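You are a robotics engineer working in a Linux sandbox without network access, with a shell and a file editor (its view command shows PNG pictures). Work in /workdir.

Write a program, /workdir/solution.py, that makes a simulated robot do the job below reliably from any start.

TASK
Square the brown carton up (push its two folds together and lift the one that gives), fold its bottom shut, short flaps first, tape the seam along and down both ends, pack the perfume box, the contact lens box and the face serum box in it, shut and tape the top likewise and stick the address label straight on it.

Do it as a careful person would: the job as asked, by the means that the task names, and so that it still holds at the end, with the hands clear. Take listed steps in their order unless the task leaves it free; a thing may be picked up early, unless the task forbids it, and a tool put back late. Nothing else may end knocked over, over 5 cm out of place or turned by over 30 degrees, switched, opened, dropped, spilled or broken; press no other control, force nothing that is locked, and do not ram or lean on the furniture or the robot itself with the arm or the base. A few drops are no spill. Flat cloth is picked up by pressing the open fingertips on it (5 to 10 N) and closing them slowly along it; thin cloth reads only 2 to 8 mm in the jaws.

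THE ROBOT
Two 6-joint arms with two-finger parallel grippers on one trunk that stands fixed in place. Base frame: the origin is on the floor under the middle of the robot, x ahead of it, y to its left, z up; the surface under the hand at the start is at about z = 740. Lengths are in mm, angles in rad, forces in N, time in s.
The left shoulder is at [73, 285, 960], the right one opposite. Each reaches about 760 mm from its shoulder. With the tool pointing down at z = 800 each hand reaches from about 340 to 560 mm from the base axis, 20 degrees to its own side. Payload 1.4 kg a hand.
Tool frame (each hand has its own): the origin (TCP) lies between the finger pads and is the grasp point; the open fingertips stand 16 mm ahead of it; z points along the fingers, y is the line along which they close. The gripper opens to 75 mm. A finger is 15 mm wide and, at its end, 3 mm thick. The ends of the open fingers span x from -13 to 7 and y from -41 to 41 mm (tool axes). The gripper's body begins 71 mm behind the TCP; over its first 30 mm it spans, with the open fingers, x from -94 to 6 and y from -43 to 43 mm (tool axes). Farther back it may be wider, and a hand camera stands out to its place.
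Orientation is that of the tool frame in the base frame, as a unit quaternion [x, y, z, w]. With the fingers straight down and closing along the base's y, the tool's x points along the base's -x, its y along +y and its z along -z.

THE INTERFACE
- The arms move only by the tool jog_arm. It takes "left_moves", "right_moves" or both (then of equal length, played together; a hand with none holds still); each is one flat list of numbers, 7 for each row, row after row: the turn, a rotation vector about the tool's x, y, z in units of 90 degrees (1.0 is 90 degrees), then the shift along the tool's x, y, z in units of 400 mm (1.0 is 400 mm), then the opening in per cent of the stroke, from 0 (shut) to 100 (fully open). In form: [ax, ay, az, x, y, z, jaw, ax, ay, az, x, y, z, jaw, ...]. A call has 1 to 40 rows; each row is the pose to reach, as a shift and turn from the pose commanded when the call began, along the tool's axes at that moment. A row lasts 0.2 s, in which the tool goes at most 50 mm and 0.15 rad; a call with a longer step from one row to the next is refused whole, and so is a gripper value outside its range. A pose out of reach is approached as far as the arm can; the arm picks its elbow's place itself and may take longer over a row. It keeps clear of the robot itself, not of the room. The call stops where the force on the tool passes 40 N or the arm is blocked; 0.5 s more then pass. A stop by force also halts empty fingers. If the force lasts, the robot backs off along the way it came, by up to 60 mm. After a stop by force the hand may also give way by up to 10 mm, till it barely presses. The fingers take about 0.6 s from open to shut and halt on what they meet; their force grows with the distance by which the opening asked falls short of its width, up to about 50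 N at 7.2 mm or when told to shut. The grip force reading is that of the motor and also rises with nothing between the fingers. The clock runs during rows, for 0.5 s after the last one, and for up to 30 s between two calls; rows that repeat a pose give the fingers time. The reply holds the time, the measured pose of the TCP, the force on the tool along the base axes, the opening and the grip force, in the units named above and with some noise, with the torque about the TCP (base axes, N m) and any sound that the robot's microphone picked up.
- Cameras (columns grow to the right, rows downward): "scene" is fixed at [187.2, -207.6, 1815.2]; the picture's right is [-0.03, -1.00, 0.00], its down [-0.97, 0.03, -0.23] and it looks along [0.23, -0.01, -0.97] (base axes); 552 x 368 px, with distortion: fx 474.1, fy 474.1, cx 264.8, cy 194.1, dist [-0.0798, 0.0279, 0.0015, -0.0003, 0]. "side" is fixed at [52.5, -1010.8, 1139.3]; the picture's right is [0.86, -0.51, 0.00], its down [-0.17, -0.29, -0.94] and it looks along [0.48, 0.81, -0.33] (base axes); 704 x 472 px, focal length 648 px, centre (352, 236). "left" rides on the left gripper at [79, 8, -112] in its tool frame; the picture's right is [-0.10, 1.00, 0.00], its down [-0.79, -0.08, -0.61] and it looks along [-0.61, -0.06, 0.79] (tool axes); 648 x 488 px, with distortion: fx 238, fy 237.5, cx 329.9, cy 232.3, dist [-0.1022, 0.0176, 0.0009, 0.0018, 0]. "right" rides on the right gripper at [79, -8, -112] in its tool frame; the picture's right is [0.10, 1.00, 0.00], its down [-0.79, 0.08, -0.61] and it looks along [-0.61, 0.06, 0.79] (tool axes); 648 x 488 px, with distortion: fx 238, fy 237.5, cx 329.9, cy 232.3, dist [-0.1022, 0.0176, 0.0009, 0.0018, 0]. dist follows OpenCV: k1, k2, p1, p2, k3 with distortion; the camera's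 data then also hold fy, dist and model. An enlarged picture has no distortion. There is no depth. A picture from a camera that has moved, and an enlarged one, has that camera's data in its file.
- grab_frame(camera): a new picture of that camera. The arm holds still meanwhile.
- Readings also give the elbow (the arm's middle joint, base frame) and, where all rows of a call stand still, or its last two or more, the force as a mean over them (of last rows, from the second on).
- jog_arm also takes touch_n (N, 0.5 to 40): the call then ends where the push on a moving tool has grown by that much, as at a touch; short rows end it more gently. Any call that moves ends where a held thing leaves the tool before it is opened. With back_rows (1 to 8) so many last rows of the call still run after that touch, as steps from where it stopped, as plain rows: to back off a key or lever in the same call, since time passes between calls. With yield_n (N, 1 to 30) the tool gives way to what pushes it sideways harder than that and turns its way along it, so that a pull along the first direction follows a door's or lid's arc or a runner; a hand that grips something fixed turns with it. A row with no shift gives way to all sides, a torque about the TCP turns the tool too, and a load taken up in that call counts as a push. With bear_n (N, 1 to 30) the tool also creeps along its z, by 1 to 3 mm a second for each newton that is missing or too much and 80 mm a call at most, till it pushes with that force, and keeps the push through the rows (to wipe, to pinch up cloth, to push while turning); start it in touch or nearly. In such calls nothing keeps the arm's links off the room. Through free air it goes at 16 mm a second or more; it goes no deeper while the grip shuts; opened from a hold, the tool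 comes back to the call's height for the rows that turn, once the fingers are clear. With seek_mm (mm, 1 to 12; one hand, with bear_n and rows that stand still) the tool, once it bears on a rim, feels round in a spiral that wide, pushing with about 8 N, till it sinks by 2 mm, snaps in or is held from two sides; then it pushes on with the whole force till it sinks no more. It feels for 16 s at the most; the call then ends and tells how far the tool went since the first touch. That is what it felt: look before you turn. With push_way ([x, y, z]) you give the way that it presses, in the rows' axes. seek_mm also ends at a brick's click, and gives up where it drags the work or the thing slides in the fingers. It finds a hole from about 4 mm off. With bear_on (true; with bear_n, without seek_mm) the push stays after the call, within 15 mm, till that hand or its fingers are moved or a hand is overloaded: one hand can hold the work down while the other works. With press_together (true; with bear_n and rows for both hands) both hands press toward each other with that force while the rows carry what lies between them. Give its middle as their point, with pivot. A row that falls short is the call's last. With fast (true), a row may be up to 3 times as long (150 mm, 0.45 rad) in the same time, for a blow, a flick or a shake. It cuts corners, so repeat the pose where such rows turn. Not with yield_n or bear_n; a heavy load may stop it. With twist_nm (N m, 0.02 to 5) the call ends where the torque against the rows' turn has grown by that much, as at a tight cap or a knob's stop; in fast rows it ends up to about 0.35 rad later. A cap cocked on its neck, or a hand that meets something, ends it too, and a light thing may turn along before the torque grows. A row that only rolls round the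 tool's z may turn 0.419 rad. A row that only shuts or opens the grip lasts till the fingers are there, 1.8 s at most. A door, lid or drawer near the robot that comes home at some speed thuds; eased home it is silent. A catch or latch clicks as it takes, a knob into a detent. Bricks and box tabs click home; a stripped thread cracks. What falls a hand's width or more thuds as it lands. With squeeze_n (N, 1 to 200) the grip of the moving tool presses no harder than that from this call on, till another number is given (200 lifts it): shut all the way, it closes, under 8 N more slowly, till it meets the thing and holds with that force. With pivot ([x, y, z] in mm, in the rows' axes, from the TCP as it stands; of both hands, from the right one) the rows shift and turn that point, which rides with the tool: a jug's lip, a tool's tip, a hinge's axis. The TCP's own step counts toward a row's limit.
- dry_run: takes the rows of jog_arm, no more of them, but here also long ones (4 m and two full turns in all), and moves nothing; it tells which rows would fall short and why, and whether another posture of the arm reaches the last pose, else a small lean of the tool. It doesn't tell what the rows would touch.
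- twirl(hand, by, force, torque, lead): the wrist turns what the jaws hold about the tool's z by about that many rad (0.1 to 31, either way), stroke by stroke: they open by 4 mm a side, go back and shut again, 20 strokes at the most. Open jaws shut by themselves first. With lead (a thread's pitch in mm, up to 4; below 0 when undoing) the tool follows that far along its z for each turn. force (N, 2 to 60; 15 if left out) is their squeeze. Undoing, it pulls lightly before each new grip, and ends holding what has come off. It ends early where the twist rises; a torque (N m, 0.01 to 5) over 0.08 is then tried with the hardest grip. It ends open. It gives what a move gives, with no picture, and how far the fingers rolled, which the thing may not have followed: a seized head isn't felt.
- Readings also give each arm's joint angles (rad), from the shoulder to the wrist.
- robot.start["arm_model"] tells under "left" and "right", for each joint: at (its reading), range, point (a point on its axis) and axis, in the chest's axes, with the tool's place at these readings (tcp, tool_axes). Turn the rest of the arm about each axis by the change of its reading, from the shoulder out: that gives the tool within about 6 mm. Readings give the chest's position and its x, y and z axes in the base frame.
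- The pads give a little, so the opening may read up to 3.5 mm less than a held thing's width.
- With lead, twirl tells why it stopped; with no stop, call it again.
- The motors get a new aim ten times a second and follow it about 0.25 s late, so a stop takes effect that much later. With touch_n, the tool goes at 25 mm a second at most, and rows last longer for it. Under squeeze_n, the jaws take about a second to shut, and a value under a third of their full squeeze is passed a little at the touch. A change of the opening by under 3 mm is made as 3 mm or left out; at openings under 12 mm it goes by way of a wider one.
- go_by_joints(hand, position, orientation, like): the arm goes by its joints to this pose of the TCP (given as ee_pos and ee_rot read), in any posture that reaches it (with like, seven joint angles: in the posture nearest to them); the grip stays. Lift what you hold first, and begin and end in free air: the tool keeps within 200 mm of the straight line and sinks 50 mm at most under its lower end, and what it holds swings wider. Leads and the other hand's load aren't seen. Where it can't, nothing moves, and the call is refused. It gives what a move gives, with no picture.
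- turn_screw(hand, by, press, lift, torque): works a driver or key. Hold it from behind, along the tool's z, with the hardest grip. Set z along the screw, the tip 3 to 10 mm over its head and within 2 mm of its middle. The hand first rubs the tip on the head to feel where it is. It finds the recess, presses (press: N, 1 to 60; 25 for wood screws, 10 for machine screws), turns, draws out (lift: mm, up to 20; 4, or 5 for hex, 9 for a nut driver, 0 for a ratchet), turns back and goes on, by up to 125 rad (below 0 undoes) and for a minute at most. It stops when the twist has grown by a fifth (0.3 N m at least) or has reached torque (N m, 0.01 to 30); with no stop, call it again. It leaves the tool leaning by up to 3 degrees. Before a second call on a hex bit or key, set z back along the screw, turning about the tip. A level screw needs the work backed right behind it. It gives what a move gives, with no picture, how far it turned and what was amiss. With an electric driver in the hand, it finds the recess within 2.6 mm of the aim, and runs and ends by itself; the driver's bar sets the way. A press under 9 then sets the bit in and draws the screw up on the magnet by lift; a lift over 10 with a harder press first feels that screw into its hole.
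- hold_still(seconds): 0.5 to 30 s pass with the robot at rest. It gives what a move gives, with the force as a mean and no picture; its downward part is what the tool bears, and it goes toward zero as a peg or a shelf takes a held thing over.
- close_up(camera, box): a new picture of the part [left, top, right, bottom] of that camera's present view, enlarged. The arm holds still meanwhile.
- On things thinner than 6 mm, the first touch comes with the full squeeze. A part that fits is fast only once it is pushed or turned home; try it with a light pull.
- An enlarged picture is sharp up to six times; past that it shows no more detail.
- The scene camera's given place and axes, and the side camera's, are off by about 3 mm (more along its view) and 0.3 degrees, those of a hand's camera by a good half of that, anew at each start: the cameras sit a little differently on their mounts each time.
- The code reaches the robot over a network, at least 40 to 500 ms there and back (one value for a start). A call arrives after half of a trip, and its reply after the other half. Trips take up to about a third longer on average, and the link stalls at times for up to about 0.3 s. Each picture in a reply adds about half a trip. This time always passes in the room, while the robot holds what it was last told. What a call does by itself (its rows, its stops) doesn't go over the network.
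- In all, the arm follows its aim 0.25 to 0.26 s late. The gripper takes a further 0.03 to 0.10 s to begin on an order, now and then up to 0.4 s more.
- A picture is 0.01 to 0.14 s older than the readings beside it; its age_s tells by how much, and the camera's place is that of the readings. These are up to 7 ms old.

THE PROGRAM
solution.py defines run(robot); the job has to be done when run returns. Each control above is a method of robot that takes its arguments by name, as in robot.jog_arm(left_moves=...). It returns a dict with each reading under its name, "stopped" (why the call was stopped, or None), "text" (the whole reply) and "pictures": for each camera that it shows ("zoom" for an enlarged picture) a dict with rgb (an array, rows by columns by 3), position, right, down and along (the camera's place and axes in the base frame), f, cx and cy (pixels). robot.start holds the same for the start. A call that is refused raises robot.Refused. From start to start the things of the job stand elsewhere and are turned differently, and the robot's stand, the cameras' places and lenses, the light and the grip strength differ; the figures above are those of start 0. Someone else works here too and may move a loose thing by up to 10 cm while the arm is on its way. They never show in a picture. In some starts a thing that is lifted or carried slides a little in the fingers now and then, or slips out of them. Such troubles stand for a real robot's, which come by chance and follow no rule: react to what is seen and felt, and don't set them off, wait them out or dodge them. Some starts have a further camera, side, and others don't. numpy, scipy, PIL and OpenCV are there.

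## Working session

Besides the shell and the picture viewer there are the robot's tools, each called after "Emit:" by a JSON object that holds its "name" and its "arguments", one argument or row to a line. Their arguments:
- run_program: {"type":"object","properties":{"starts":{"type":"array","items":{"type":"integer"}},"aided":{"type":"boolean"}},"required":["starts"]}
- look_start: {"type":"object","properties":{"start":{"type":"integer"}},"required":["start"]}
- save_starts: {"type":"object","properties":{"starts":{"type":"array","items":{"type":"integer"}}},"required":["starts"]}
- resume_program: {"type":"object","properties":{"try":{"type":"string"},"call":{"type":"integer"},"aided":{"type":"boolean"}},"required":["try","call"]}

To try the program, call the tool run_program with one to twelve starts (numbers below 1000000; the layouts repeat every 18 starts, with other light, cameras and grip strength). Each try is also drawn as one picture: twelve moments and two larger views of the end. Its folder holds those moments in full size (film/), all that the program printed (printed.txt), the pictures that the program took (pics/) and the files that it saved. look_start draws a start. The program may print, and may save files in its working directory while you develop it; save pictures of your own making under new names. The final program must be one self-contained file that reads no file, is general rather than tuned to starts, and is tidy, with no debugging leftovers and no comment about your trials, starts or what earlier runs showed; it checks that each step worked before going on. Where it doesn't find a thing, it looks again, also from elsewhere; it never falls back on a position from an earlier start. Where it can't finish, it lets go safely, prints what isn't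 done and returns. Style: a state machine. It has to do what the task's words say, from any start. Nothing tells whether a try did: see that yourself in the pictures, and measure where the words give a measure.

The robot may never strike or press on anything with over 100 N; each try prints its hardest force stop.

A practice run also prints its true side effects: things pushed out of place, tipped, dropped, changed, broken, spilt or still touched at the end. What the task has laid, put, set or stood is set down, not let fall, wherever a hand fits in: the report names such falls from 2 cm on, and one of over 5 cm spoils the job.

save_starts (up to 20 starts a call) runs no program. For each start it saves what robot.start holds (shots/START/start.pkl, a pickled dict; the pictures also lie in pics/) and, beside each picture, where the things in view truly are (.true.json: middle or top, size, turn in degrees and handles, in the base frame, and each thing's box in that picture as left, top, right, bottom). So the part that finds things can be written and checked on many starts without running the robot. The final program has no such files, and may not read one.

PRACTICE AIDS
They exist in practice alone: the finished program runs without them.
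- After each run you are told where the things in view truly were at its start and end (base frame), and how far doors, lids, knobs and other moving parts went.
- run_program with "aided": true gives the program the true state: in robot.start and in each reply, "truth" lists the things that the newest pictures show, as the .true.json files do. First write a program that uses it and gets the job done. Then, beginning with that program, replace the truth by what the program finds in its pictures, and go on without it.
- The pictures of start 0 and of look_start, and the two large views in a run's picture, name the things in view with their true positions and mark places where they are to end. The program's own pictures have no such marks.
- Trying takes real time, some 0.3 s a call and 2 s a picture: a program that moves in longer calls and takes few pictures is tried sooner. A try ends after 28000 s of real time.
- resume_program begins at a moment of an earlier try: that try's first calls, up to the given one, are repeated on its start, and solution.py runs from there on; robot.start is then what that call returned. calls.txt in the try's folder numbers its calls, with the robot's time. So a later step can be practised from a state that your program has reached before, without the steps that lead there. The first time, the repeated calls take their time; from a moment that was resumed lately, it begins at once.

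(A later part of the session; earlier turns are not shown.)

```bash
cd /workdir; cat dev/arms.py dev/moves.py
```

```text
# ---------------------------------------------------------------- moving the arms

HANDS = (LEFT, RIGHT)
OTHER = {LEFT: RIGHT, RIGHT: LEFT}
STROKE = 75.0
STIFFNESS = vec(370, 370, 280, 20, 16, 15) * 1000
# The trunk: its slab, the arms' mounts and the mast; and the berth that the motors keep round it.
BODY = [block(30, 0, 0, (260, 850, 125)), *[block(*MOUNT[h][:2], 0, (104, 92, 250)) for h in HANDS], block(-35, 0, 0, (52, 52, 900))]
BERTH = [block(30, 0, 0, (278, 868, 130))] + BODY[1:]
TOP = pose(np.eye(3), (900, 0, TABLE - 50)), vec(780, 1500, 50)


class Trouble(Exception):
    """A step can't go on as planned."""


class Stopped(Trouble):
    """The robot has ended a move early."""


class Spent(Trouble):
    """A step has failed too often."""


def down(yaw=0.0, pitch=0.0, roll=0.0):
    """Tool axes pointing down, turned by yaw; the fingers lean outward by pitch and to the left by roll (degrees)."""
    return rot(Z, yaw * DEG) @ rot(Y, -pitch * DEG) @ rot(X, roll * DEG) @ np.diag([-1.0, 1, -1])


PARK = {LEFT: pose(down(72), (160, 600, 975)), RIGHT: pose(down(-72), (160, -600, 975))}


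def placed(R, point, on_tool=TIP):
    """The tool pose with axes R that puts a point of the tool at a given place."""
    return pose(R, np.asarray(point, float) - R @ np.asarray(on_tool, float))


class Arms:
    """Both arms, in true poses: what the motors read is corrected by each arm's joint offsets and shift."""

    def __init__(self, robot):
        self.robot, self.reading = robot, robot.start
        self.fix = {h: np.zeros(9) for h in HANDS}
        self.sent = {h: self.raw(h) for h in HANDS}
        self.jaw = {h: 100.0 for h in HANDS}
        self.load = {h: None for h in HANDS}
        self.random = np.random.default_rng(0)
        self.heard = ""
        self.adrift = set()
        self.guard = None

    def raw(self, hand):
        return pose(Rot.from_quat(self.reading[hand + "_ee_rot"]).as_matrix(), self.reading[hand + "_ee_pos"])

    def joints(self, hand):
        return np.delete(np.array(self.reading[hand + "_joint angles"], float), 2)

    def true(self, hand, T, fix=None):
        fix = self.fix[hand] if fix is None else fix
        return shifted(chain(hand, solve(hand, T)[0] + fix[:6])[0], fix[6:])

    def solve(self, hand, T):
        """The motors' angles for a true pose, and their distance from the joints' ends."""
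        q, margin = solve(hand, shifted(T, -self.fix[hand][6:]))
        own = q - self.fix[hand][:6]
        return own, min(margin, np.min(own - Q_LOW), np.min(Q_HIGH - own))

    def forward(self, hand, q):
        return shifted(chain(hand, q + self.fix[hand][:6])[0], self.fix[hand][6:])

    def at(self, hand):
        return self.true(hand, self.raw(hand))

    def aim(self, hand):
        return self.true(hand, self.sent[hand])

    def miss(self, hand, T=None):
        """How far the fingertips are from where they are aimed, or from where they would be with the tool at T."""
        return apply(self.at(hand), TIP) - apply(self.aim(hand) if T is None else T, TIP)

    def gap(self, hand):
        return float(self.reading[hand + "_finger_gap"])

    def force(self, hand):
        return np.array(self.reading.get(hand + "_mean force", self.reading[hand + "_wrist_force"]), float)

    def balls(self, hand, T=None, gap=None):
        T = self.at(hand) if T is None else T
        return balls_at(hand, T, self.gap(hand) if gap is None else gap, self.load[hand])

    def rest(self, seconds=0.5):
        self.reading = self.robot.hold_still(seconds=seconds)

    def play(self, paths, jaws=None, **options):
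        """Plays true poses as rows."""
        self.jaw.update(jaws or {})
        count = max(map(len, paths.values()))
        raws = {}
        for hand, path in paths.items():
            solved = [self.solve(hand, T) for T in path]
            if min(margin for _, margin in solved) < min(0, self.solve(hand, self.aim(hand))[1] - 0.01):
                raise Trouble(f"the {hand} hand can't reach that far")
            raws[hand] = [chain(hand, q)[0] for q, _ in solved]
            raws[hand] += raws[hand][-1:] * (count - len(path))
        for first in range(0, count, 40):
            rows = {}
            for hand, path in raws.items():
                steps = [inv(self.sent[hand]) @ T for T in path[first:first + 40]]
                rows[hand + "_moves"] = [float(v) for D in steps
                                         for v in (*rotvec(D[:3, :3]) / (np.pi / 2), *D[:3, 3] / 400, self.jaw[hand])]
            self.reading = self.robot.jog_arm(**rows, **options)
            self.heard += "".join(line for line in self.reading["text"].split("\n") if "heard" in line)
            self.sent.update({hand: path[:first + 40][-1] for hand, path in raws.items()})
            if self.reading["stopped"]:
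                self.sent = {h: self.raw(h) for h in HANDS}
                self.adrift.clear()
                why = self.reading["stopped"]
                self.load.update({h: None for h in HANDS if "left the tool" in why and f"({h} hand)" in why})
                raise Stopped(why.split(";")[0])
            if "out of reach" in self.reading["text"]:
                self.adrift.update(raws)
                lost = [h for h in raws if apart(self.sent[h], self.raw(h))[0] > 20]
                self.sent.update({h: self.raw(h) for h in lost})
                if lost:
                    raise Trouble("an arm fell short of its way")

    def regain(self, hand):
        """After a row that fell short the robot's aim isn't known; in free air this gives it a known one."""
        for T in (self.sent[hand], self.raw(hand)):
            if hand in self.adrift:
                with suppress(self.robot.Refused):
                    self.reading = self.robot.go_by_joints(
                        hand=hand, position=T[:3, 3].tolist(), orientation=Rot.from_matrix(T[:3, :3]).as_quat().tolist(),
                        like=list(self.reading[hand + "_joint angles"]))
                    self.sent[hand] = T
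                    self.adrift.discard(hand)

    def follow(self, ways, speed=150.0, spin=0.5, jaws=None, **options):
        """Takes each hand from its aim through its poses, all in step, setting off and arriving gently."""
        count = max(map(len, ways.values()))
        ways = {h: [self.aim(h)] + list(w) + list(w[-1:]) * (count - len(w)) for h, w in ways.items()}
        times = [0.0]
        for i in range(count):
            need = 1e-4
            for hand, way in ways.items():
                far, turn = apart(way[i], way[i + 1])
                swing = np.abs(self.solve(hand, way[i])[0] - self.solve(hand, way[i + 1])[0]).max()
                need = max(need, far / min(speed, 220), turn / min(spin, 0.65), swing / 0.8)
            times.append(times[-1] + need)
        rows = int(np.ceil(times[-1] / 0.2)) + (1 if times[-1] > 0.4 else 0)
        pace = np.ones(rows)
        pace[[0, -1]] = 0.5
        moments = np.interp(np.cumsum(pace) / pace.sum() * times[-1], times, np.arange(count + 1))
        legs = np.minimum(moments.astype(int), count - 1)
        paths = {h: [blend(w[i], w[i + 1], m - i) for i, m in zip(legs, moments)] for h, w in ways.items()}
        self.play(paths, jaws, **options)

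    def move(self, hand, *way, **options):
        self.follow({hand: way}, **options)

    def shift(self, hand, by, **options):
        self.move(hand, shifted(self.aim(hand), np.asarray(by, float)), **options)

    def lower(self, hand, poses, speed=70.0):
        """Takes the hand down pose by pose. Tells whether it got there, or has come to bear on something and gone no farther."""
        free = self.miss(hand)[2]
        for T in poses:
            self.move(hand, T, speed=speed)
            if self.miss(hand)[2] > free + 6:
                return False
        return True

    def back_off(self, hand, way=None):
        """Draws the hand back from where it stands, as far as it can: along its fingers unless a way is given, else upward."""
        T = self.at(hand)
        room = min(self.own_room(hand, T, self.balls(hand, T)), 10) - 1

        def free(P):
            return self.solve(hand, P)[1] > 0.01 and self.own_room(hand, P, self.balls(hand, P)) > room

        ways = (-T[:3, 2] if way is None else way, unit(Z - T[:3, 2]), Z)
        stops = max((list(takewhile(free, [shifted(T, d * w) for d in (0, 15, 30, 45, 60)])) for w in ways), key=len)
        if apart(T, PARK[hand])[0] > 60:
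            with suppress(Trouble):
                self.move(hand, self.aim(hand), *stops, speed=60)

    def grip(self, hand, opening, **options):
        """Opens or shuts the fingers to so many mm."""
        self.play({hand: [self.aim(hand)]}, {hand: float(np.clip(opening / STROKE * 100, 0, 100))}, **options)

    def settle(self, goals, within=0.6, tries=3):
        """Trims the aims till the hands are read at their goals."""
        for _ in range(tries):
            off = {h: T for h, T in goals.items()
                   if apart(T, self.at(h))[0] > within or apart(T, self.at(h))[1] > within / 100}
            if not off:
                return
            if max(np.linalg.norm(self.miss(h)) for h in off) > 20:
                raise Trouble("a hand is held up by something")
            self.follow({h: [T @ inv(self.at(h)) @ self.aim(h)] for h, T in off.items()})

    def levers(self, hand, T, on_tool):
        """Joint torques (N mm) for each newton along the base axes at a point of the tool."""
        _, points, axes = chain(hand, self.solve(hand, T)[0] + self.fix[hand][:6])
        return np.cross(axes, apply(T, on_tool) - self.fix[hand][6:] - points)

    def exerting(self, hand, T, *pushes):
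        """The aim at which the soft arm stands at T while it exerts these (point of the tool, force)."""
        torque = sum(self.levers(hand, T, point) @ force for point, force in pushes)
        return self.forward(hand, self.solve(hand, T)[0] + torque / STIFFNESS)

    def felt(self, hand, on_tool, *known):
        """The force that the tool exerts at a point, besides the known ones, judged by how the joints give way."""
        T = self.at(hand)
        give = self.solve(hand, self.aim(hand))[0] - self.solve(hand, T)[0]
        give -= sum(self.levers(hand, T, point) @ force for point, force in known) / STIFFNESS
        return np.linalg.lstsq(self.levers(hand, T, on_tool) / STIFFNESS[:, None], give, rcond=None)[0]

    def press_through(self, ways, speed=50.0):
        """Leads loaded hands through poses, adding to each pose what the arm has given way so far."""
        for goals in zip(*ways.values()):
            aims = {}
            for hand, T in zip(ways, goals):
                give = self.solve(hand, self.aim(hand))[0] - self.solve(hand, self.at(hand))[0]
                aims[hand] = [self.forward(hand, self.solve(hand, T)[0] + give)]
            self.follow(aims, speed)

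    def own_room(self, hand, T, balls):
        """How far the balls stay from their own upper arm, and from the berth that the motors keep round the trunk."""
        read = carried(T @ inv(chain(hand, self.solve(hand, T)[0])[0]), balls)
        read[CAMERA_BALL, 3] -= 9
        return min(clearance(read, BERTH), own_clearance(hand, T, balls))

    def room(self, hand, T, boxes, others, gap=None):
        """How far hand, load and arm stay from the boxes, the table, the trunk and the other arm's balls."""
        balls = self.balls(hand, T, gap)
        return min(clearance(balls, boxes + [TOP]), ball_clearance(balls, others) - 10, self.own_room(hand, T, balls))

    def route(self, hand, goal, boxes, keep=20.0):
        """Poses that lead the hand by its joints to the goal, clear of everything."""
        others = self.balls(OTHER[hand])
        start = self.aim(hand)
        (first, _), (last, margin) = self.solve(hand, start), self.solve(hand, goal)
        if margin < 0:
            raise Trouble(f"the {hand} hand can't reach that far")
        ends = [(T, self.room(hand, T, boxes, others)) for T in (start, goal)]
        if ends[1][1] < 0:
            raise Trouble(f"no room for the {hand} hand there")

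        def poses(a, b):
            n = int(np.abs(b - a).max() / 0.05) + 1
            return [self.forward(hand, a + (b - a) * (i + 1) / n) for i in range(n)]

        def clear(a, b):
            way = poses(a, b)
            for T in way[len(way) // 2::2] + way[::2]:
                need = min([keep] + [room - 2 + 0.15 * apart(T, end)[0] for end, room in ends])
                if self.room(hand, T, boxes, others) < need:
                    return False
            return True

        def lifted(T, q):
            ups = [self.solve(hand, shifted(T, dz * Z + dx * X)) for dz in (60, 130, 210, 300) for dx in (0, -60)]
            return [q] + [up for up, margin in ups if margin > 0.02 and clear(q, up)]

        def length(stops):
            return sum(np.abs(b - a).max() for a, b in zip(stops[:-1], stops[1:]))

        def joined(stops):
            return [T for a, b in zip(stops[:-1], stops[1:]) for T in poses(a, b)]

        if clear(first, last):
            return poses(first, last)
        outs, ins = lifted(start, first), lifted(goal, last)
        for stops in sorted(([first, a, b, last] for a in outs for b in ins), key=length):
            if clear(stops[1], stops[2]):
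                return joined(stops)
        for attempt in range(150):
            a, b = outs[self.random.integers(len(outs))], ins[self.random.integers(len(ins))]
            via = np.clip((a + b) / 2 + self.random.normal(0, 0.25 + attempt / 200, 6), Q_LOW + 0.15, Q_HIGH - 0.15)
            same = np.abs(self.solve(hand, self.forward(hand, via))[0] - via).max() < 1e-3
            way = joined([first, a, via, b, last]) if same and clear(a, via) and clear(via, b) else None
            if way and min(self.solve(hand, T)[1] for T in way) > 0:
                return way
        raise Trouble(f"no clear way for the {hand} hand")

    def travel(self, hand, goal, boxes, keep=20.0, guarded=True):
        """Takes the hand to a pose, and lets the guard see whether the work is still where it was."""
        self.regain(hand)
        self.follow({hand: self.route(hand, goal, boxes, keep)}, 220, 0.65)
        self.regain(hand)
        if guarded and self.guard:
            self.guard()

# ---------------------------------------------------------------- choosing postures

Posture = namedtuple("Posture", "spare at")


def choices(*ranges):
    """All combinations, those of early entries first."""
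    indices = sorted(product(*(range(len(r)) for r in ranges)), key=sum)
    return [tuple(r[i] for r, i in zip(ranges, index)) for index in indices]


def score(arms, hand, steps, gap, others, enough, beat):
    """The least of reach margin (in half degrees) and clearance (mm) over steps: (pose, boxes to avoid, boxes the tip may touch)."""
    worst = enough
    for T, _, _ in steps:
        worst = min(worst, arms.solve(hand, T)[1] / DEG * 2 - 6)
        if worst <= beat:
            return worst
    for T, avoid, touch in steps:
        balls = arms.balls(hand, T, gap)
        depth = (balls[:, :3] - T[:3, 3]) @ T[:3, 2] + balls[:, 3]
        hind = balls[(depth < -12) | (np.arange(len(balls)) >= 2 * len(FINGER))]
        worst = min(worst, clearance(balls, avoid), clearance(hind, touch + [TOP]), arms.own_room(hand, T, balls))
        if others is not None:
            worst = min(worst, ball_clearance(balls, others) - 10)
        if worst <= beat:
            break
    return worst


def choose(arms, hand, at, options, steps, gap, enough, others=None):
    """Of the postures at(option, ...), the first whose steps have enough room, else the one with most."""
    top = Posture(-np.inf, None)
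    for option in options:
        posture = partial(at, option)
        spare = score(arms, hand, steps(posture), gap, others, enough, top.spare)
        if spare > top.spare:
            top = Posture(spare, posture)
        if spare >= enough:
            break
    return top


def need(posture, what, least=0.0):
    """A posture's poses, if it has room."""
    if posture.spare < least:
        raise Trouble(f"no room to {what}")
    return posture.at


def leaning(away, lean, x):
    """Tool axes pointing down, the hand leaning by so many degrees toward a level direction."""
    return frame(-Z * np.cos(lean * DEG) - away * np.sin(lean * DEG), x)


def carton_room(K, boxes):
    """How far the carton stays from the boxes."""
    points = np.vstack([apply(T, RIM[::2] * half) for T, half in K.panels()])
    return clearance(np.column_stack([points, np.full(len(points), BOARD / 2)]), boxes + BODY)


def bearing(arms, hand, T, force):
    """The aim for T, taken to the height that the fingertips have now, at which they exert that force."""
    return arms.exerting(hand, shifted(T, arms.miss(hand, T)[2] * Z), (TIP, force))


def touch_down(arms, goals, force):
    """Lowers the fingertips till they bear on something with that force."""
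    for _ in range(8):
        before = [arms.at(h)[2, 3] for h in goals]
        arms.follow({h: [bearing(arms, h, T, -force * Z)] for h, T in goals.items()}, 30)
        if max(z - arms.at(h)[2, 3] for z, h in zip(before, goals)) < 0.3:
            return
    raise Trouble("the fingertips met nothing")
```

```bash
cd /workdir; cat dev/job.py
```

```text
# ---------------------------------------------------------------- the job

# Where the carton may stand for each kind of work, as (x, y, yaw), the likelier places first.
FLAT_PLACES = choices((380, 350, 410, 320, 440), (-183, -210, -155, -240, -125, -275), (8, 0, 16))
SHORT_PLACES = choices((380, 360, 400, 340, 420, 320), (-140, -120, -160, -100, -185), (-8, -13, -3, 4))
LONG_PLACES = choices((380, 400, 360, 420, 340), (-200, -170, -230, -260, -290), (-8, -2, -13, 5))
TAPING_PLACES = choices((385, 365, 405, 345, 425, 445, 325, 465), (-140, -170, -110, -200, -80, -235), (43, 48, 38))
LYING_PLACES = choices((420, 395, 445, 370, 470, 345), (-140, -110, -175, -210, -80, -245), (0, 12, -12, -25))
PACKING_PLACES = choices((370, 350, 390, 330, 410, 310), (-80, -55, -110, -30), (-30, -38, -22, -46))
LABEL_PLACES = choices((380, 350, 410, 320), (-150, -260, 20, -300), (28, 15, 5, 42, -10))
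SPOTS = choices((170, 215, 260, 143, 305, 238, 350), (330, 280, 385, 235, 440, 495, 360), (0, 30, -30, 60, 90, -60))
LOOKOUTS = ((LEFT, (380, 170)), (RIGHT, (420, -450)), (RIGHT, (400, -180)), (LEFT, (400, -20)))
WORK_LEFT, GUN_LEFT, TRIES = 90.0, -475.0, 5


def best(candidates, spare, enough=2.0):
    """The first candidate with enough room, else the one with most, and that room. The demand eases as the search goes on."""
    top = None, -np.inf
    for n, candidate in enumerate(candidates):
        value = spare(candidate)
        if value > top[1]:
            top = candidate, value
        if top[1] >= enough - min(0.08 * n, 4):
            break
    return top


def least(*spares):
    """The least of some rooms, which are worked out only as long as there is hope."""
    value = np.inf
    for spare in spares:
        value = min(value, spare())
        if value < -8:
            break
    return value


def offset(A, B):
    """How far a thing of the carton's size moves between two poses."""
    return np.dot(apart(A, B), (1, 150))


def near(K):
    """Places round the one that the carton has."""
    return choices(K.middle[0] + vec(0, -20, 20, -40, 40), K.middle[1] + vec(0, 30, -30, 60), K.yaw + vec(0, -10, 10, -20))


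class Job:
    """The state machine. Each state looks at the work, does one step if that is needed, and returns the next state."""

    def __init__(self, robot):
        self.robot, self.arms = robot, Arms(robot)
        self.eyes = Eyes(robot, self.arms)
        self.K = self.G = self.L = self.edges = None
        self.beyond = [block(900, -210, 0, (500, 540, 400))]
        self.uncalibrated, self.goods, self.inside, self.taped = list(HANDS), {}, [], []
        self.gun_home = self.gun_taken = self.grip = self.good_held = self.label_held = None
        self.labelled, self.tidied, self.counts = False, False, Counter()

    def run(self):
        state = self.find_flat
        while state:
            try:
                state = state()
            except (Trouble, self.robot.Refused) as trouble:
                state = self.recover(state, trouble)
        print(f"Not done: {self.undone()}." if self.undone() else "The carton is packed, taped and labelled.")

    def attempt(self, what, tries=TRIES):
        """Counts a try, and tells how many went before it."""
        self.counts[what] += 1
        if self.counts[what] > tries:
            raise Spent(f"I didn't manage to {what}")
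        return self.counts[what] - 1

    # -------- knowing where things are

    def around(self, *but):
        """What hands and carton keep clear of."""
        if self.edges is None:
            return self.beyond + [block(500, 0, 0, (700, 1600, 80))]
        things = dict(self.goods, gun=gun_box(self.G), feeder=feeder_box(self.L), label=(self.L, vec(*LABEL_HALF, 3)))
        return self.beyond + [box for name, box in things.items() if name not in but]

    def everything(self, *but):
        return self.around(*but) + (self.K.panels() if self.K else [])

    def park(self):
        """Takes both hands out of the scene camera's way, the one with the shorter way first if it can."""
        arms, away = self.arms, [h for h in HANDS if apart(self.arms.aim(h), PARK[h])[0] > 30]
        away.sort(key=lambda h: apart(arms.aim(h), PARK[h])[0])
        for hand in away[:-1]:
            with suppress(Trouble):
                arms.travel(hand, PARK[hand], self.everything(), guarded=False)
                away.remove(hand)
        for hand in away[::-1]:
            arms.travel(hand, PARK[hand], self.everything(), guarded=False)

    def views(self):
        """Pictures to search in: the scene camera's, then the hand cameras' from several places."""
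        self.park()
        yield self.eyes.look("scene")
        for hand, (x, y) in LOOKOUTS:
            with suppress(Trouble):
                self.eyes.go_looking(hand, vec(x, y, TABLE), -Z, (330, 280), self.everything())
                view = self.eyes.look(hand)
                self.park()
                yield view

    def find(self, what, guess):
        for view in self.views():
            found = guess(view)
            if found is not None:
                return view, found
        raise Trouble(f"I can't find the {what}")

    def see_flat(self):
        view, C = self.find("flat carton", guess_flat)
        C, share = fit_flat(self.eyes.closer(view, apply(C, (75, 0, 10)), 190), C)
        if share < 0.4:
            raise Trouble("the flat carton's edges aren't clear")
        self.K = opened(C)
        self.eyes.note_backdrop(self.K)
        note("flat", C[:2, 3], self.K.yaw, share)

    def see_gun(self):
        view, G = self.find("tape gun", guess_gun)
        fitted, share = fit_gun(self.eyes.closer(view, apply(G, (0, 0, 30)), 160), G)
        self.G = fitted if share > 0.3 else G

    def see_label(self):
        view, L = self.find("address label", guess_label)
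        fitted, share = fit_fed_label(self.eyes.closer(view, L[:3, 3], 90), L)
        self.L = fitted if share > 0.4 else L

    def see_good(self, name):
        view, box = self.find(name, lambda view: guess_good(view, name))
        fitted, share = fit_good(self.eyes.closer(view, box[0][:3, 3], 90), name, box)
        self.goods[name] = fitted if share > 0.4 else box

    def see(self, skew=0, flaps=0):
        """Finds the opened carton again; its skew and its upper flaps may be off by about so many degrees."""
        def fit(M):
            return fit_carton(sight, M, (15, 15, 6, skew, *(flaps * (M.flaps[M.upper] < 80 * DEG) * (not M.lying))))

        self.park()
        K = self.K
        for wide in (False, False, True, False, True):
            sight = self.eyes.sight(K.middle + 30 * Z)
            before, (K, _) = K, max(map(fit, rough_cartons(sight, self.K) if wide else [K]), key=lambda found: found[1])
            N = unfolded(sight, K)
            K = K if N is K else fit(N)[0]
            note("seen", describe(K), sight.agreement(K))
            if sight.agreement(K) > 0.7 and apart(K.T, before.T)[0] < 40:
                self.K = K
                return sight
        raise Trouble("I can't make out how the carton stands")

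    def guard(self):
        if displaced(self.eyes.sight(self.K.middle + 30 * Z), self.K):
            raise Trouble("the carton has been moved")

    # -------- choosing and reaching places

    def overhang(self, K):
        return self.edges[0] - min(T[0, 3] - np.abs(T[0, :3]) @ half for T, half in K.panels())

    def stands(self, K):
        """Whether the carton is on the table, but for its flaps or a corner, and clear of the other things."""
        allowed = 60 if K.lying else 50 if abs(K.yaw) > 30 else 25 if K.upper == LID else -8
        return self.overhang(K) < allowed and carton_room(K, self.around()) > 10

    def place(self, K, places, *spares, enough=2.0):
        """The carton at the place that has most room by all these measures, and that room."""
        candidates = sorted(filter(self.stands, (K.moved(*place) for place in places)), key=lambda N: not N.lying and self.overhang(N) > 25)
        N, room = best(candidates, lambda N: least(*[partial(spare, N) for spare in spares]), enough)
        note("place", N and describe(N), room)
        if N is None:
            raise Trouble("no room for the carton")
        return N, room

    def carrier(self):
        """How the standing carton is moved, and the room for that: by a flap while it is empty and one is upright."""
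        by_flap = not self.inside and self.K.flaps[self.K.upper][self.K.facing(-self.K.far)] < 20 * DEG
        return (carry_by_flap, flap_spare) if by_flap else (carry, carry_spare)

    def bring(self, places, spare):
        """Moves the standing carton to one of the places, unless it has room enough where it is."""
        if spare(self.K) < 0:
            goal, room = self.place(self.K, places, spare, lambda N: self.carrier()[1](self.arms, N, N, self.around()))
            self.carry_to(goal, lambda K: spare(K) >= min(room - 2, 0))

    def carry_to(self, goal, there):
        """Takes the standing carton toward the goal, in several goes if need be, till it is as good as there."""
        arms, boxes = self.arms, self.around()
        for _ in range(5):
            K, (move, way_spare) = self.K, self.carrier()
            if there(K) or offset(K.T, goal.T) < 8:
                return
            (x, y, _), (dx, dy, _), turn = goal.middle, K.middle - goal.middle, K.yaw - goal.yaw
            stages = choices(x + vec(0, -20, dx / 2, -40, dx), y + vec(0, dy / 2, dy), goal.yaw + vec(0, turn / 2, turn))
            stages = [goal] + [N for N in (K.moved(*stage) for stage in stages[1:])
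                               if offset(N.T, K.T) > 25 and self.stands(N)]
            N, _ = best(stages, lambda N: least(lambda: way_spare(arms, K, N, boxes),
                                                lambda: max(way_spare(arms, N, goal, boxes), -3) + 1), 0)
            move(arms, K, N, boxes)
            self.K = N
            self.see(10 * (not self.taped), 8)
        raise Trouble("the carton didn't get to its place")

    def stand(self, places, spare):
        """Stands the lying carton up: at one of the places if a hand can take it there, else about where it lies."""
        arms, K, boxes = self.arms, self.K, self.around()
        reach = partial(flap_spare, arms, K, boxes=boxes)
        N, _ = self.place(tumbled(K), places, reach, spare)
        if reach(N) < -2:
            N, _ = self.place(tumbled(K), near(K), reach)
        carry_by_flap(arms, K, N, boxes)
        self.K = N
        self.see(10 * (not self.taped), 10)

    def ready_gun(self):
        """Turns the gun so that it can be taken for taping, and moves it out of the carton's way."""
        for _ in range(4):
            if gun_spare(self.arms, self.G, self.everything("gun")) >= 0 and self.G[1, 3] < GUN_LEFT + 15:
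                return
            astray = self.gun_taken is not None and offset(self.G, self.gun_taken) > 40
            self.shove(self.gun_taken if astray else self.better_for_gun())
        raise Trouble("the tape gun didn't come to lie well")

    def better_for_gun(self):
        arms, G, boxes = self.arms, self.G, self.everything("gun")
        moves = choices((0, -25, -50, 25, -80), (0, -25, -50, 30, 60, 100), (0, 10, 18, 26, 34, 42, 50, -15, -35))
        goals = [slid(G, (dx, min(0, GUN_LEFT - G[1, 3]) + dy, turn * DEG + 1e-9)) for dx, dy, turn in moves]
        goal, room = best((M for M in goals if M[0, 3] > self.edges[0] + 80 and M[1, 3] < GUN_LEFT + 5), lambda M: least(
            lambda: gun_spare(arms, M, boxes) - 4,
            lambda: min(clearance(carried(inv(blend(G, M, s)), GUN_BALLS), boxes) for s in (0.5, 1)) - 6,
            lambda: shove_posture(arms, G, M, boxes).spare - 2))
        if goal is None:
            raise Trouble("no room for the tape gun")
        note("gun goal", difference(G, goal)[2] / DEG, goal[:2, 3] - G[:2, 3], room)
        return goal

    def shove(self, goal):
        """Moves the gun to the goal, or as far toward it as one grip allows."""
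        arms, G, boxes = self.arms, self.G, self.everything("gun")
        self.G, _ = best([blend(G, goal, s) for s in (1, 0.75, 0.5, 0.3)], lambda M: shove_posture(arms, G, M, boxes).spare, 0.5)
        lay = shove_gun(arms, self.eyes, G, self.G, boxes)
        self.gun_home = lay if self.gun_home is None else self.gun_home
        self.see_gun()

    def put_aside(self, name):
        """Moves a box to a free spot left of the work, where the hand can take it again."""
        arms, (B, half), boxes = self.arms, self.goods[name], self.everything(name)
        along = np.array([(x * half[0], 0, 0, half[1]) for x in np.linspace(-1, 1, 5)])
        spots = [block(x, y, (yaw + end) * DEG + 1e-9, 2 * half)[0] for y, x, yaw in SPOTS for end in (0, 180)]

        def free(view, bare, S):
            ground = face(S, -half[0] - 8, half[0] + 8, -half[1] - 8, half[1] + 8, -half[2])
            return (ground[:, 1].min() > WORK_LEFT + 20 and np.prod(shows(view, bare, ground)) > 0.9
                    and clearance(carried(inv(S), along), boxes) > 22)

        def spare(hand, grips, S):
            return least(lambda: good_posture(arms, [S], half, boxes).spare - 4,
                         lambda: good_posture(arms, [B, S], half, boxes, hand, grips).spare - 1)

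        for view in islice(self.views(), 2):
            open_spots = list(filter(partial(free, view, bare_table(view)), spots))
            for grips, hand in product((LEVEL_GRIP, ROLLED_GRIP), HANDS):
                if good_posture(arms, [B], half, boxes, hand, grips).spare >= 0:
                    S, room = best(open_spots, partial(spare, hand, grips))
                    note("aside", name, hand, grips[0], S is not None and S[:2, 3], room)
                    if room >= -1:
                        self.take(name, hand, good_posture(arms, [B, S], half, boxes, hand, grips))
                        self.goods[name] = S, half
                        return self.set_down()
        raise Trouble(f"no room to move the {name}")

    def take(self, name, hand, posture):
        at = need(posture, f"take the {name}")
        self.good_held = name, hand, at
        self.goods[name] = pick(self.arms, self.eyes, hand, name, self.goods[name], at, self.everything(name))

    def set_down(self):
        name, hand, at = self.good_held
        set_aside(self.arms, hand, at, *self.goods[name], self.everything(name))
        self.good_held = None

    # -------- the states

    def find_flat(self):
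        self.attempt("find the carton")
        self.see_flat()
        far = max(T[0, 3] + np.abs(T[0, :3]) @ half for T, half in self.K.panels())
        self.beyond = [block(max(far + 10, 600) + 250, -210, 0, (500, 540, 400))]
        return self.calibrate

    def calibrate(self):
        """Finds each arm's offsets from its camera's pictures of the flat carton."""
        if not self.uncalibrated:
            return self.survey
        arms, eyes, hand = self.arms, self.eyes, self.uncalibrated[0]
        self.attempt(f"calibrate the {hand} arm", 4)
        C, sights, arms.fix[hand] = flat_frame(self.K), [], np.zeros(9)
        for T in eyes.viewpoints(hand, apply(C, (75, 0, 10)), self.around()):
            with suppress(Trouble):
                arms.travel(hand, T, self.around())
                view = eyes.look(hand)
                seen, share, normal = fit_camera(view, C)
                if share > 0.3:
                    sights.append((view.raw, seen, normal))
                    misfits = eyes.calibrate(hand, sights)
        self.see_flat()
        far, turn = apart(C, flat_frame(self.K))
        note("calibrated", hand, len(sights), sights and misfits, far)
        if far < 3 and turn < DEG and len(sights) >= 4 and np.sort(misfits)[3] < 8:
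            self.uncalibrated.remove(hand)
        return self.calibrate

    def survey(self):
        self.attempt("find all things")
        self.see_gun()
        self.see_label()
        for name in GOODS:
            self.see_good(name)
        self.edges = table_edges(self.eyes.look("scene"))
        self.arms.guard = self.guard
        return self.clear_table

    def clear_table(self):
        """Moves the boxes and the gun out of the carton's way."""
        for name, (B, half) in self.goods.items():
            if B[1, 3] - np.abs(B[1, :3]) @ half < WORK_LEFT:
                self.attempt(f"move the {name} aside")
                self.put_aside(name)
                self.see_good(name)
                return self.clear_table
        self.ready_gun()
        return self.lay_ready

    def lay_ready(self):
        """Slides the flat carton to where it can be squared and stood up."""
        self.see_flat()
        arms, K, boxes = self.arms, self.K, self.around()

        def standing_spare(N):
            squared = opened(flat_frame(N), 85)
            return flap_spare(arms, squared, tumbled(squared), boxes)

        spares = lambda N: squaring_spare(arms, N, boxes), standing_spare
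        here = least(*[partial(spare, K) for spare in spares])
        if here >= 0 or self.counts["slide the carton"] >= 2 and here >= -4:
            return self.square
        self.attempt("slide the carton")
        N, _ = self.place(K, FLAT_PLACES, *spares, lambda N: sliding_spare(arms, K, N, boxes) + 5, enough=7)
        slide(arms, K, N, boxes)
        self.K = N
        return self.lay_ready

    def square(self):
        self.attempt("square the carton")
        Squarer(self.arms, self.K, self.around()).square()
        self.K = opened(flat_frame(self.K), 85)
        self.see(skew=20)
        return self.stand_up

    def stand_up(self):
        if not self.K.lying:
            return self.fold_shorts
        self.attempt("stand the carton up")
        self.stand(SHORT_PLACES, lambda N: shorts_spare(self.arms, N, self.around()))
        return self.stand_up

    def fold_shorts(self):
        arms, boxes = self.arms, self.around()
        for hand in (RIGHT, LEFT):
            K = self.K
            if K.flaps[K.upper][K.facing(SIDE[hand] * K.left)] < 60 * DEG:
                failures = self.attempt(f"fold the {hand} short flap of the {END_NAMES[K.upper]}")
                self.bring(SHORT_PLACES, lambda N: shorts_spare(arms, N, boxes) + 3)
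                fold_shorts(arms, self.K, hand, boxes, failures)
                self.K.skew = np.pi / 2
                self.see(6 * (not self.taped), 10)
                return self.fold_shorts
        return self.fold_longs

    def fold_longs(self):
        arms, boxes = self.arms, self.around()
        for side, name in ((-1, "near"), (1, "far")):
            K = self.K
            if K.flaps[K.upper][K.facing(side * K.far)] < HALF_SHUT * DEG:
                self.attempt(f"fold the {name} long flap of the {END_NAMES[K.upper]}", 4)
                self.bring(LONG_PLACES, lambda N: longs_spare(arms, N, boxes))
                fold_long(arms, self.K, self.K.facing(side * self.K.far), boxes)
                self.see(4 * (not self.taped), 10)
                return self.fold_longs
        return self.tape

    def tape(self):
        arms, end = self.arms, self.K.upper
        self.attempt(f"tape the {END_NAMES[end]}", 6)
        self.K.flaps[end][::2] = np.minimum(self.K.flaps[end][::2], (GABLE + 10) * DEG)
        self.bring(TAPING_PLACES, lambda N: taping_spare(arms, N, self.around("gun")))
        self.see_gun()
        self.ready_gun()
        self.grip = TAPING_GRIP
        self.G, self.grip = take_gun(arms, self.eyes, self.G, self.everything("gun"))
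        self.gun_taken, self.gun_home = self.G, self.G if self.gun_home is None else self.gun_home
        if slid_in_hand(self.grip):
            raise Trouble("the tape gun has slid in the fingers")
        self.K.skew = np.pi / 2
        taper = Taper(arms, self.eyes, self.K, self.grip, self.around("gun"))
        try:
            taper.lay()
        finally:
            self.grip = taper.grip
        return self.check_tape

    def return_gun(self):
        put_gun(self.arms, self.eyes, self.G, self.grip, self.everything("gun"))
        self.grip = None

    def check_tape(self):
        self.attempt("see the tape", 12)
        if self.grip is not None:
            self.return_gun()
        view = self.see().view
        arms, K = self.arms, self.K
        shares = [seam_taped(view, K)]
        for hand in HANDS:
            with suppress(Trouble):
                shares.append(tail_taped(arms, self.eyes, K, hand, self.everything()))
        note("tape", *shares)
        if min(shares) < 0.5:
            print(f"The tape on the {END_NAMES[K.upper]} isn't whole; I lay another strip.")
            return self.tape
        self.taped.append(K.upper)
        return self.turn_over if K.upper == BOTTOM else self.peel_label

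    def turn_over(self):
        """Lays the carton on a long wall, and stands it on its bottom by a lid flap."""
        arms, K, boxes = self.arms, self.K, self.around()
        if K.upper == LID and not K.lying:
            return self.pack
        tries = self.attempt("turn the carton over", 8)
        if K.lying:
            self.stand(PACKING_PLACES, lambda N: packing_spare(arms, N, boxes))
            return self.turn_over

        def spare(M, N):
            return least(lambda: carry_spare(arms, M, N, boxes), lambda: flap_spare(arms, N, tumbled(N), boxes))

        N, room = self.place(tumbled(K), LYING_PLACES + near(K), partial(spare, K))
        if room < -1 and tries < 3:
            N, _ = self.place(tumbled(K), LYING_PLACES, lambda N: spare(K.moved(*N.middle[:2], N.yaw), N))
            self.carry_to(K.moved(*N.middle[:2], N.yaw), lambda M: spare(M, N) >= -1)
        else:
            carry(arms, K, N, boxes)
            self.K = N
            self.see()
        return self.turn_over

    def pack(self):
        arms = self.arms
        name = next((name for name in GOODS if name not in self.inside), None)
        self.see(flaps=8)
        if name is None:
            return self.fold_shorts
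        failures = self.attempt(f"pack the {name}", 7)
        self.bring(PACKING_PLACES, lambda N: packing_spare(arms, N, self.around()))
        if failures > 0 and len(self.inside) == 2 or failures > 1 and self.inside:
            make_room(arms, self.K, self.around())
        self.see_good(name)
        B, half = self.goods[name]
        posture = good_posture(arms, [B], half, self.everything(name))
        if posture.spare < 2:
            self.put_aside(name)
            return self.pack
        self.take(name, LEFT, posture)
        put_in(arms, self.K, self.goods[name][1], LANES[len(self.inside)], self.around(name), failures > 3)
        self.good_held = None
        self.look_inside()
        return self.pack

    def look_inside(self):
        """Notes the boxes that the left hand's camera sees in the carton."""
        self.arms.grip(LEFT, 48, squeeze_n=200)
        self.arms.travel(LEFT, in_carton(self.K, MIDDLE_LANE, OVER_CARTON), self.everything(), keep=10, guarded=False)
        for name in packed(self.eyes.look(LEFT), self.K):
            if name not in self.inside:
                self.inside.append(name)
                del self.goods[name]
        note("inside", self.inside)

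    def peel_label(self):
        arms = self.arms
        self.attempt("peel the label off")
        self.see_label()
        L, boxes = self.L, self.around("feeder", "label")

        def spare(hand, N):
            return labelling_spare(arms, L, N, hand, boxes)

        self.bring(LABEL_PLACES, lambda N: best(HANDS, lambda hand: spare(hand, N))[1])
        hand, _ = best(HANDS, lambda hand: spare(hand, self.K), 0)
        at = need(label_posture(arms, L, self.K, hand, boxes), "take the label", -2)
        peel(arms, self.eyes, hand, at, L, self.everything("label"))
        self.label_held = hand, at
        return self.stick_label

    def stick_label(self):
        self.attempt("stick the label on", 3)
        hand, at = self.label_held
        lay_label(self.arms, hand, at, self.K, self.around("label"))
        self.label_held = None
        self.see()
        slant = label_slant(self.eyes.zoom(self.K.middle + HALF[1] * Z, 120), self.K, hand)
        note("slant", slant)
        if slant is None:
            return self.peel_label
        self.labelled = slant < 8
        return self.tidy

    def tidy(self):
        """Puts the gun back as it lay, and takes the hands away."""
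        self.attempt("put the tape gun back")
        self.see_gun()
        far, turn = apart(self.G, self.gun_home)
        if far > 20 or turn > 12 * DEG:
            self.shove(self.gun_home)
            return self.tidy
        self.park()
        self.tidied = True
        return None

    # -------- trouble

    def let_go(self, anywhere):
        """Puts down what the hands hold, but for the label, and draws them back."""
        arms = self.arms
        for hand in HANDS:
            if anywhere and arms.load[hand] is not None and arms.gap(hand) > 15:
                with suppress(Trouble):
                    arms.lower(hand, [shifted(arms.aim(hand), -down * Z) for down in range(10, 300, 10)])
                arms.load[hand] = None
        if self.grip is not None and arms.load[RIGHT] is not None:
            arms.back_off(LEFT)
            arms.back_off(RIGHT, Z)
            self.return_gun()
        if self.good_held and arms.load[self.good_held[1]] is not None and arms.gap(self.good_held[1]) > 15:
            self.set_down()
        self.grip = self.good_held = None
        for hand in HANDS:
            if not self.label_held or self.label_held[0] != hand:
                arms.load[hand] = None
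                if arms.gap(hand) > 0.6:
                    arms.grip(hand, max(arms.gap(hand) + 12, 30), squeeze_n=200)
                arms.back_off(hand)
        self.park()

    def recover(self, state, trouble):
        """Lets go, looks at everything anew, and tells which state to go on with."""
        print(f"{state.__name__}: {trouble}")
        note("TROUBLE", state.__name__, trouble)
        for anywhere in (False, False, True, True):
            with suppress(Trouble, self.robot.Refused):
                self.let_go(anywhere)
                if isinstance(trouble, Spent) or self.counts["trouble"] > 20:
                    break
                self.counts["trouble"] += 1
                return self.look_anew(state)
        return None

    def look_anew(self, state):
        if self.edges is None:
            return self.find_flat
        if state in (self.clear_table, self.lay_ready, self.square):
            state = self.clear_table
            self.see_flat()
        else:
            self.see(8 * (not self.taped), 25)
        if state == self.pack:
            with suppress(Trouble):
                self.look_inside()
        with suppress(Trouble):
            self.see_gun()
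        for name in list(self.goods):
            self.see_good(name)
        return state

    def undone(self):
        steps = [("taping the bottom", BOTTOM in self.taped), *[(f"packing the {name}", name in self.inside) for name in GOODS],
                 ("taping the top", LID in self.taped), ("the label", self.labelled), ("putting the tape gun back", self.tidied)]
        return ", ".join(step for step, done in steps if not done)


def run(robot):
    Job(robot).run()
```

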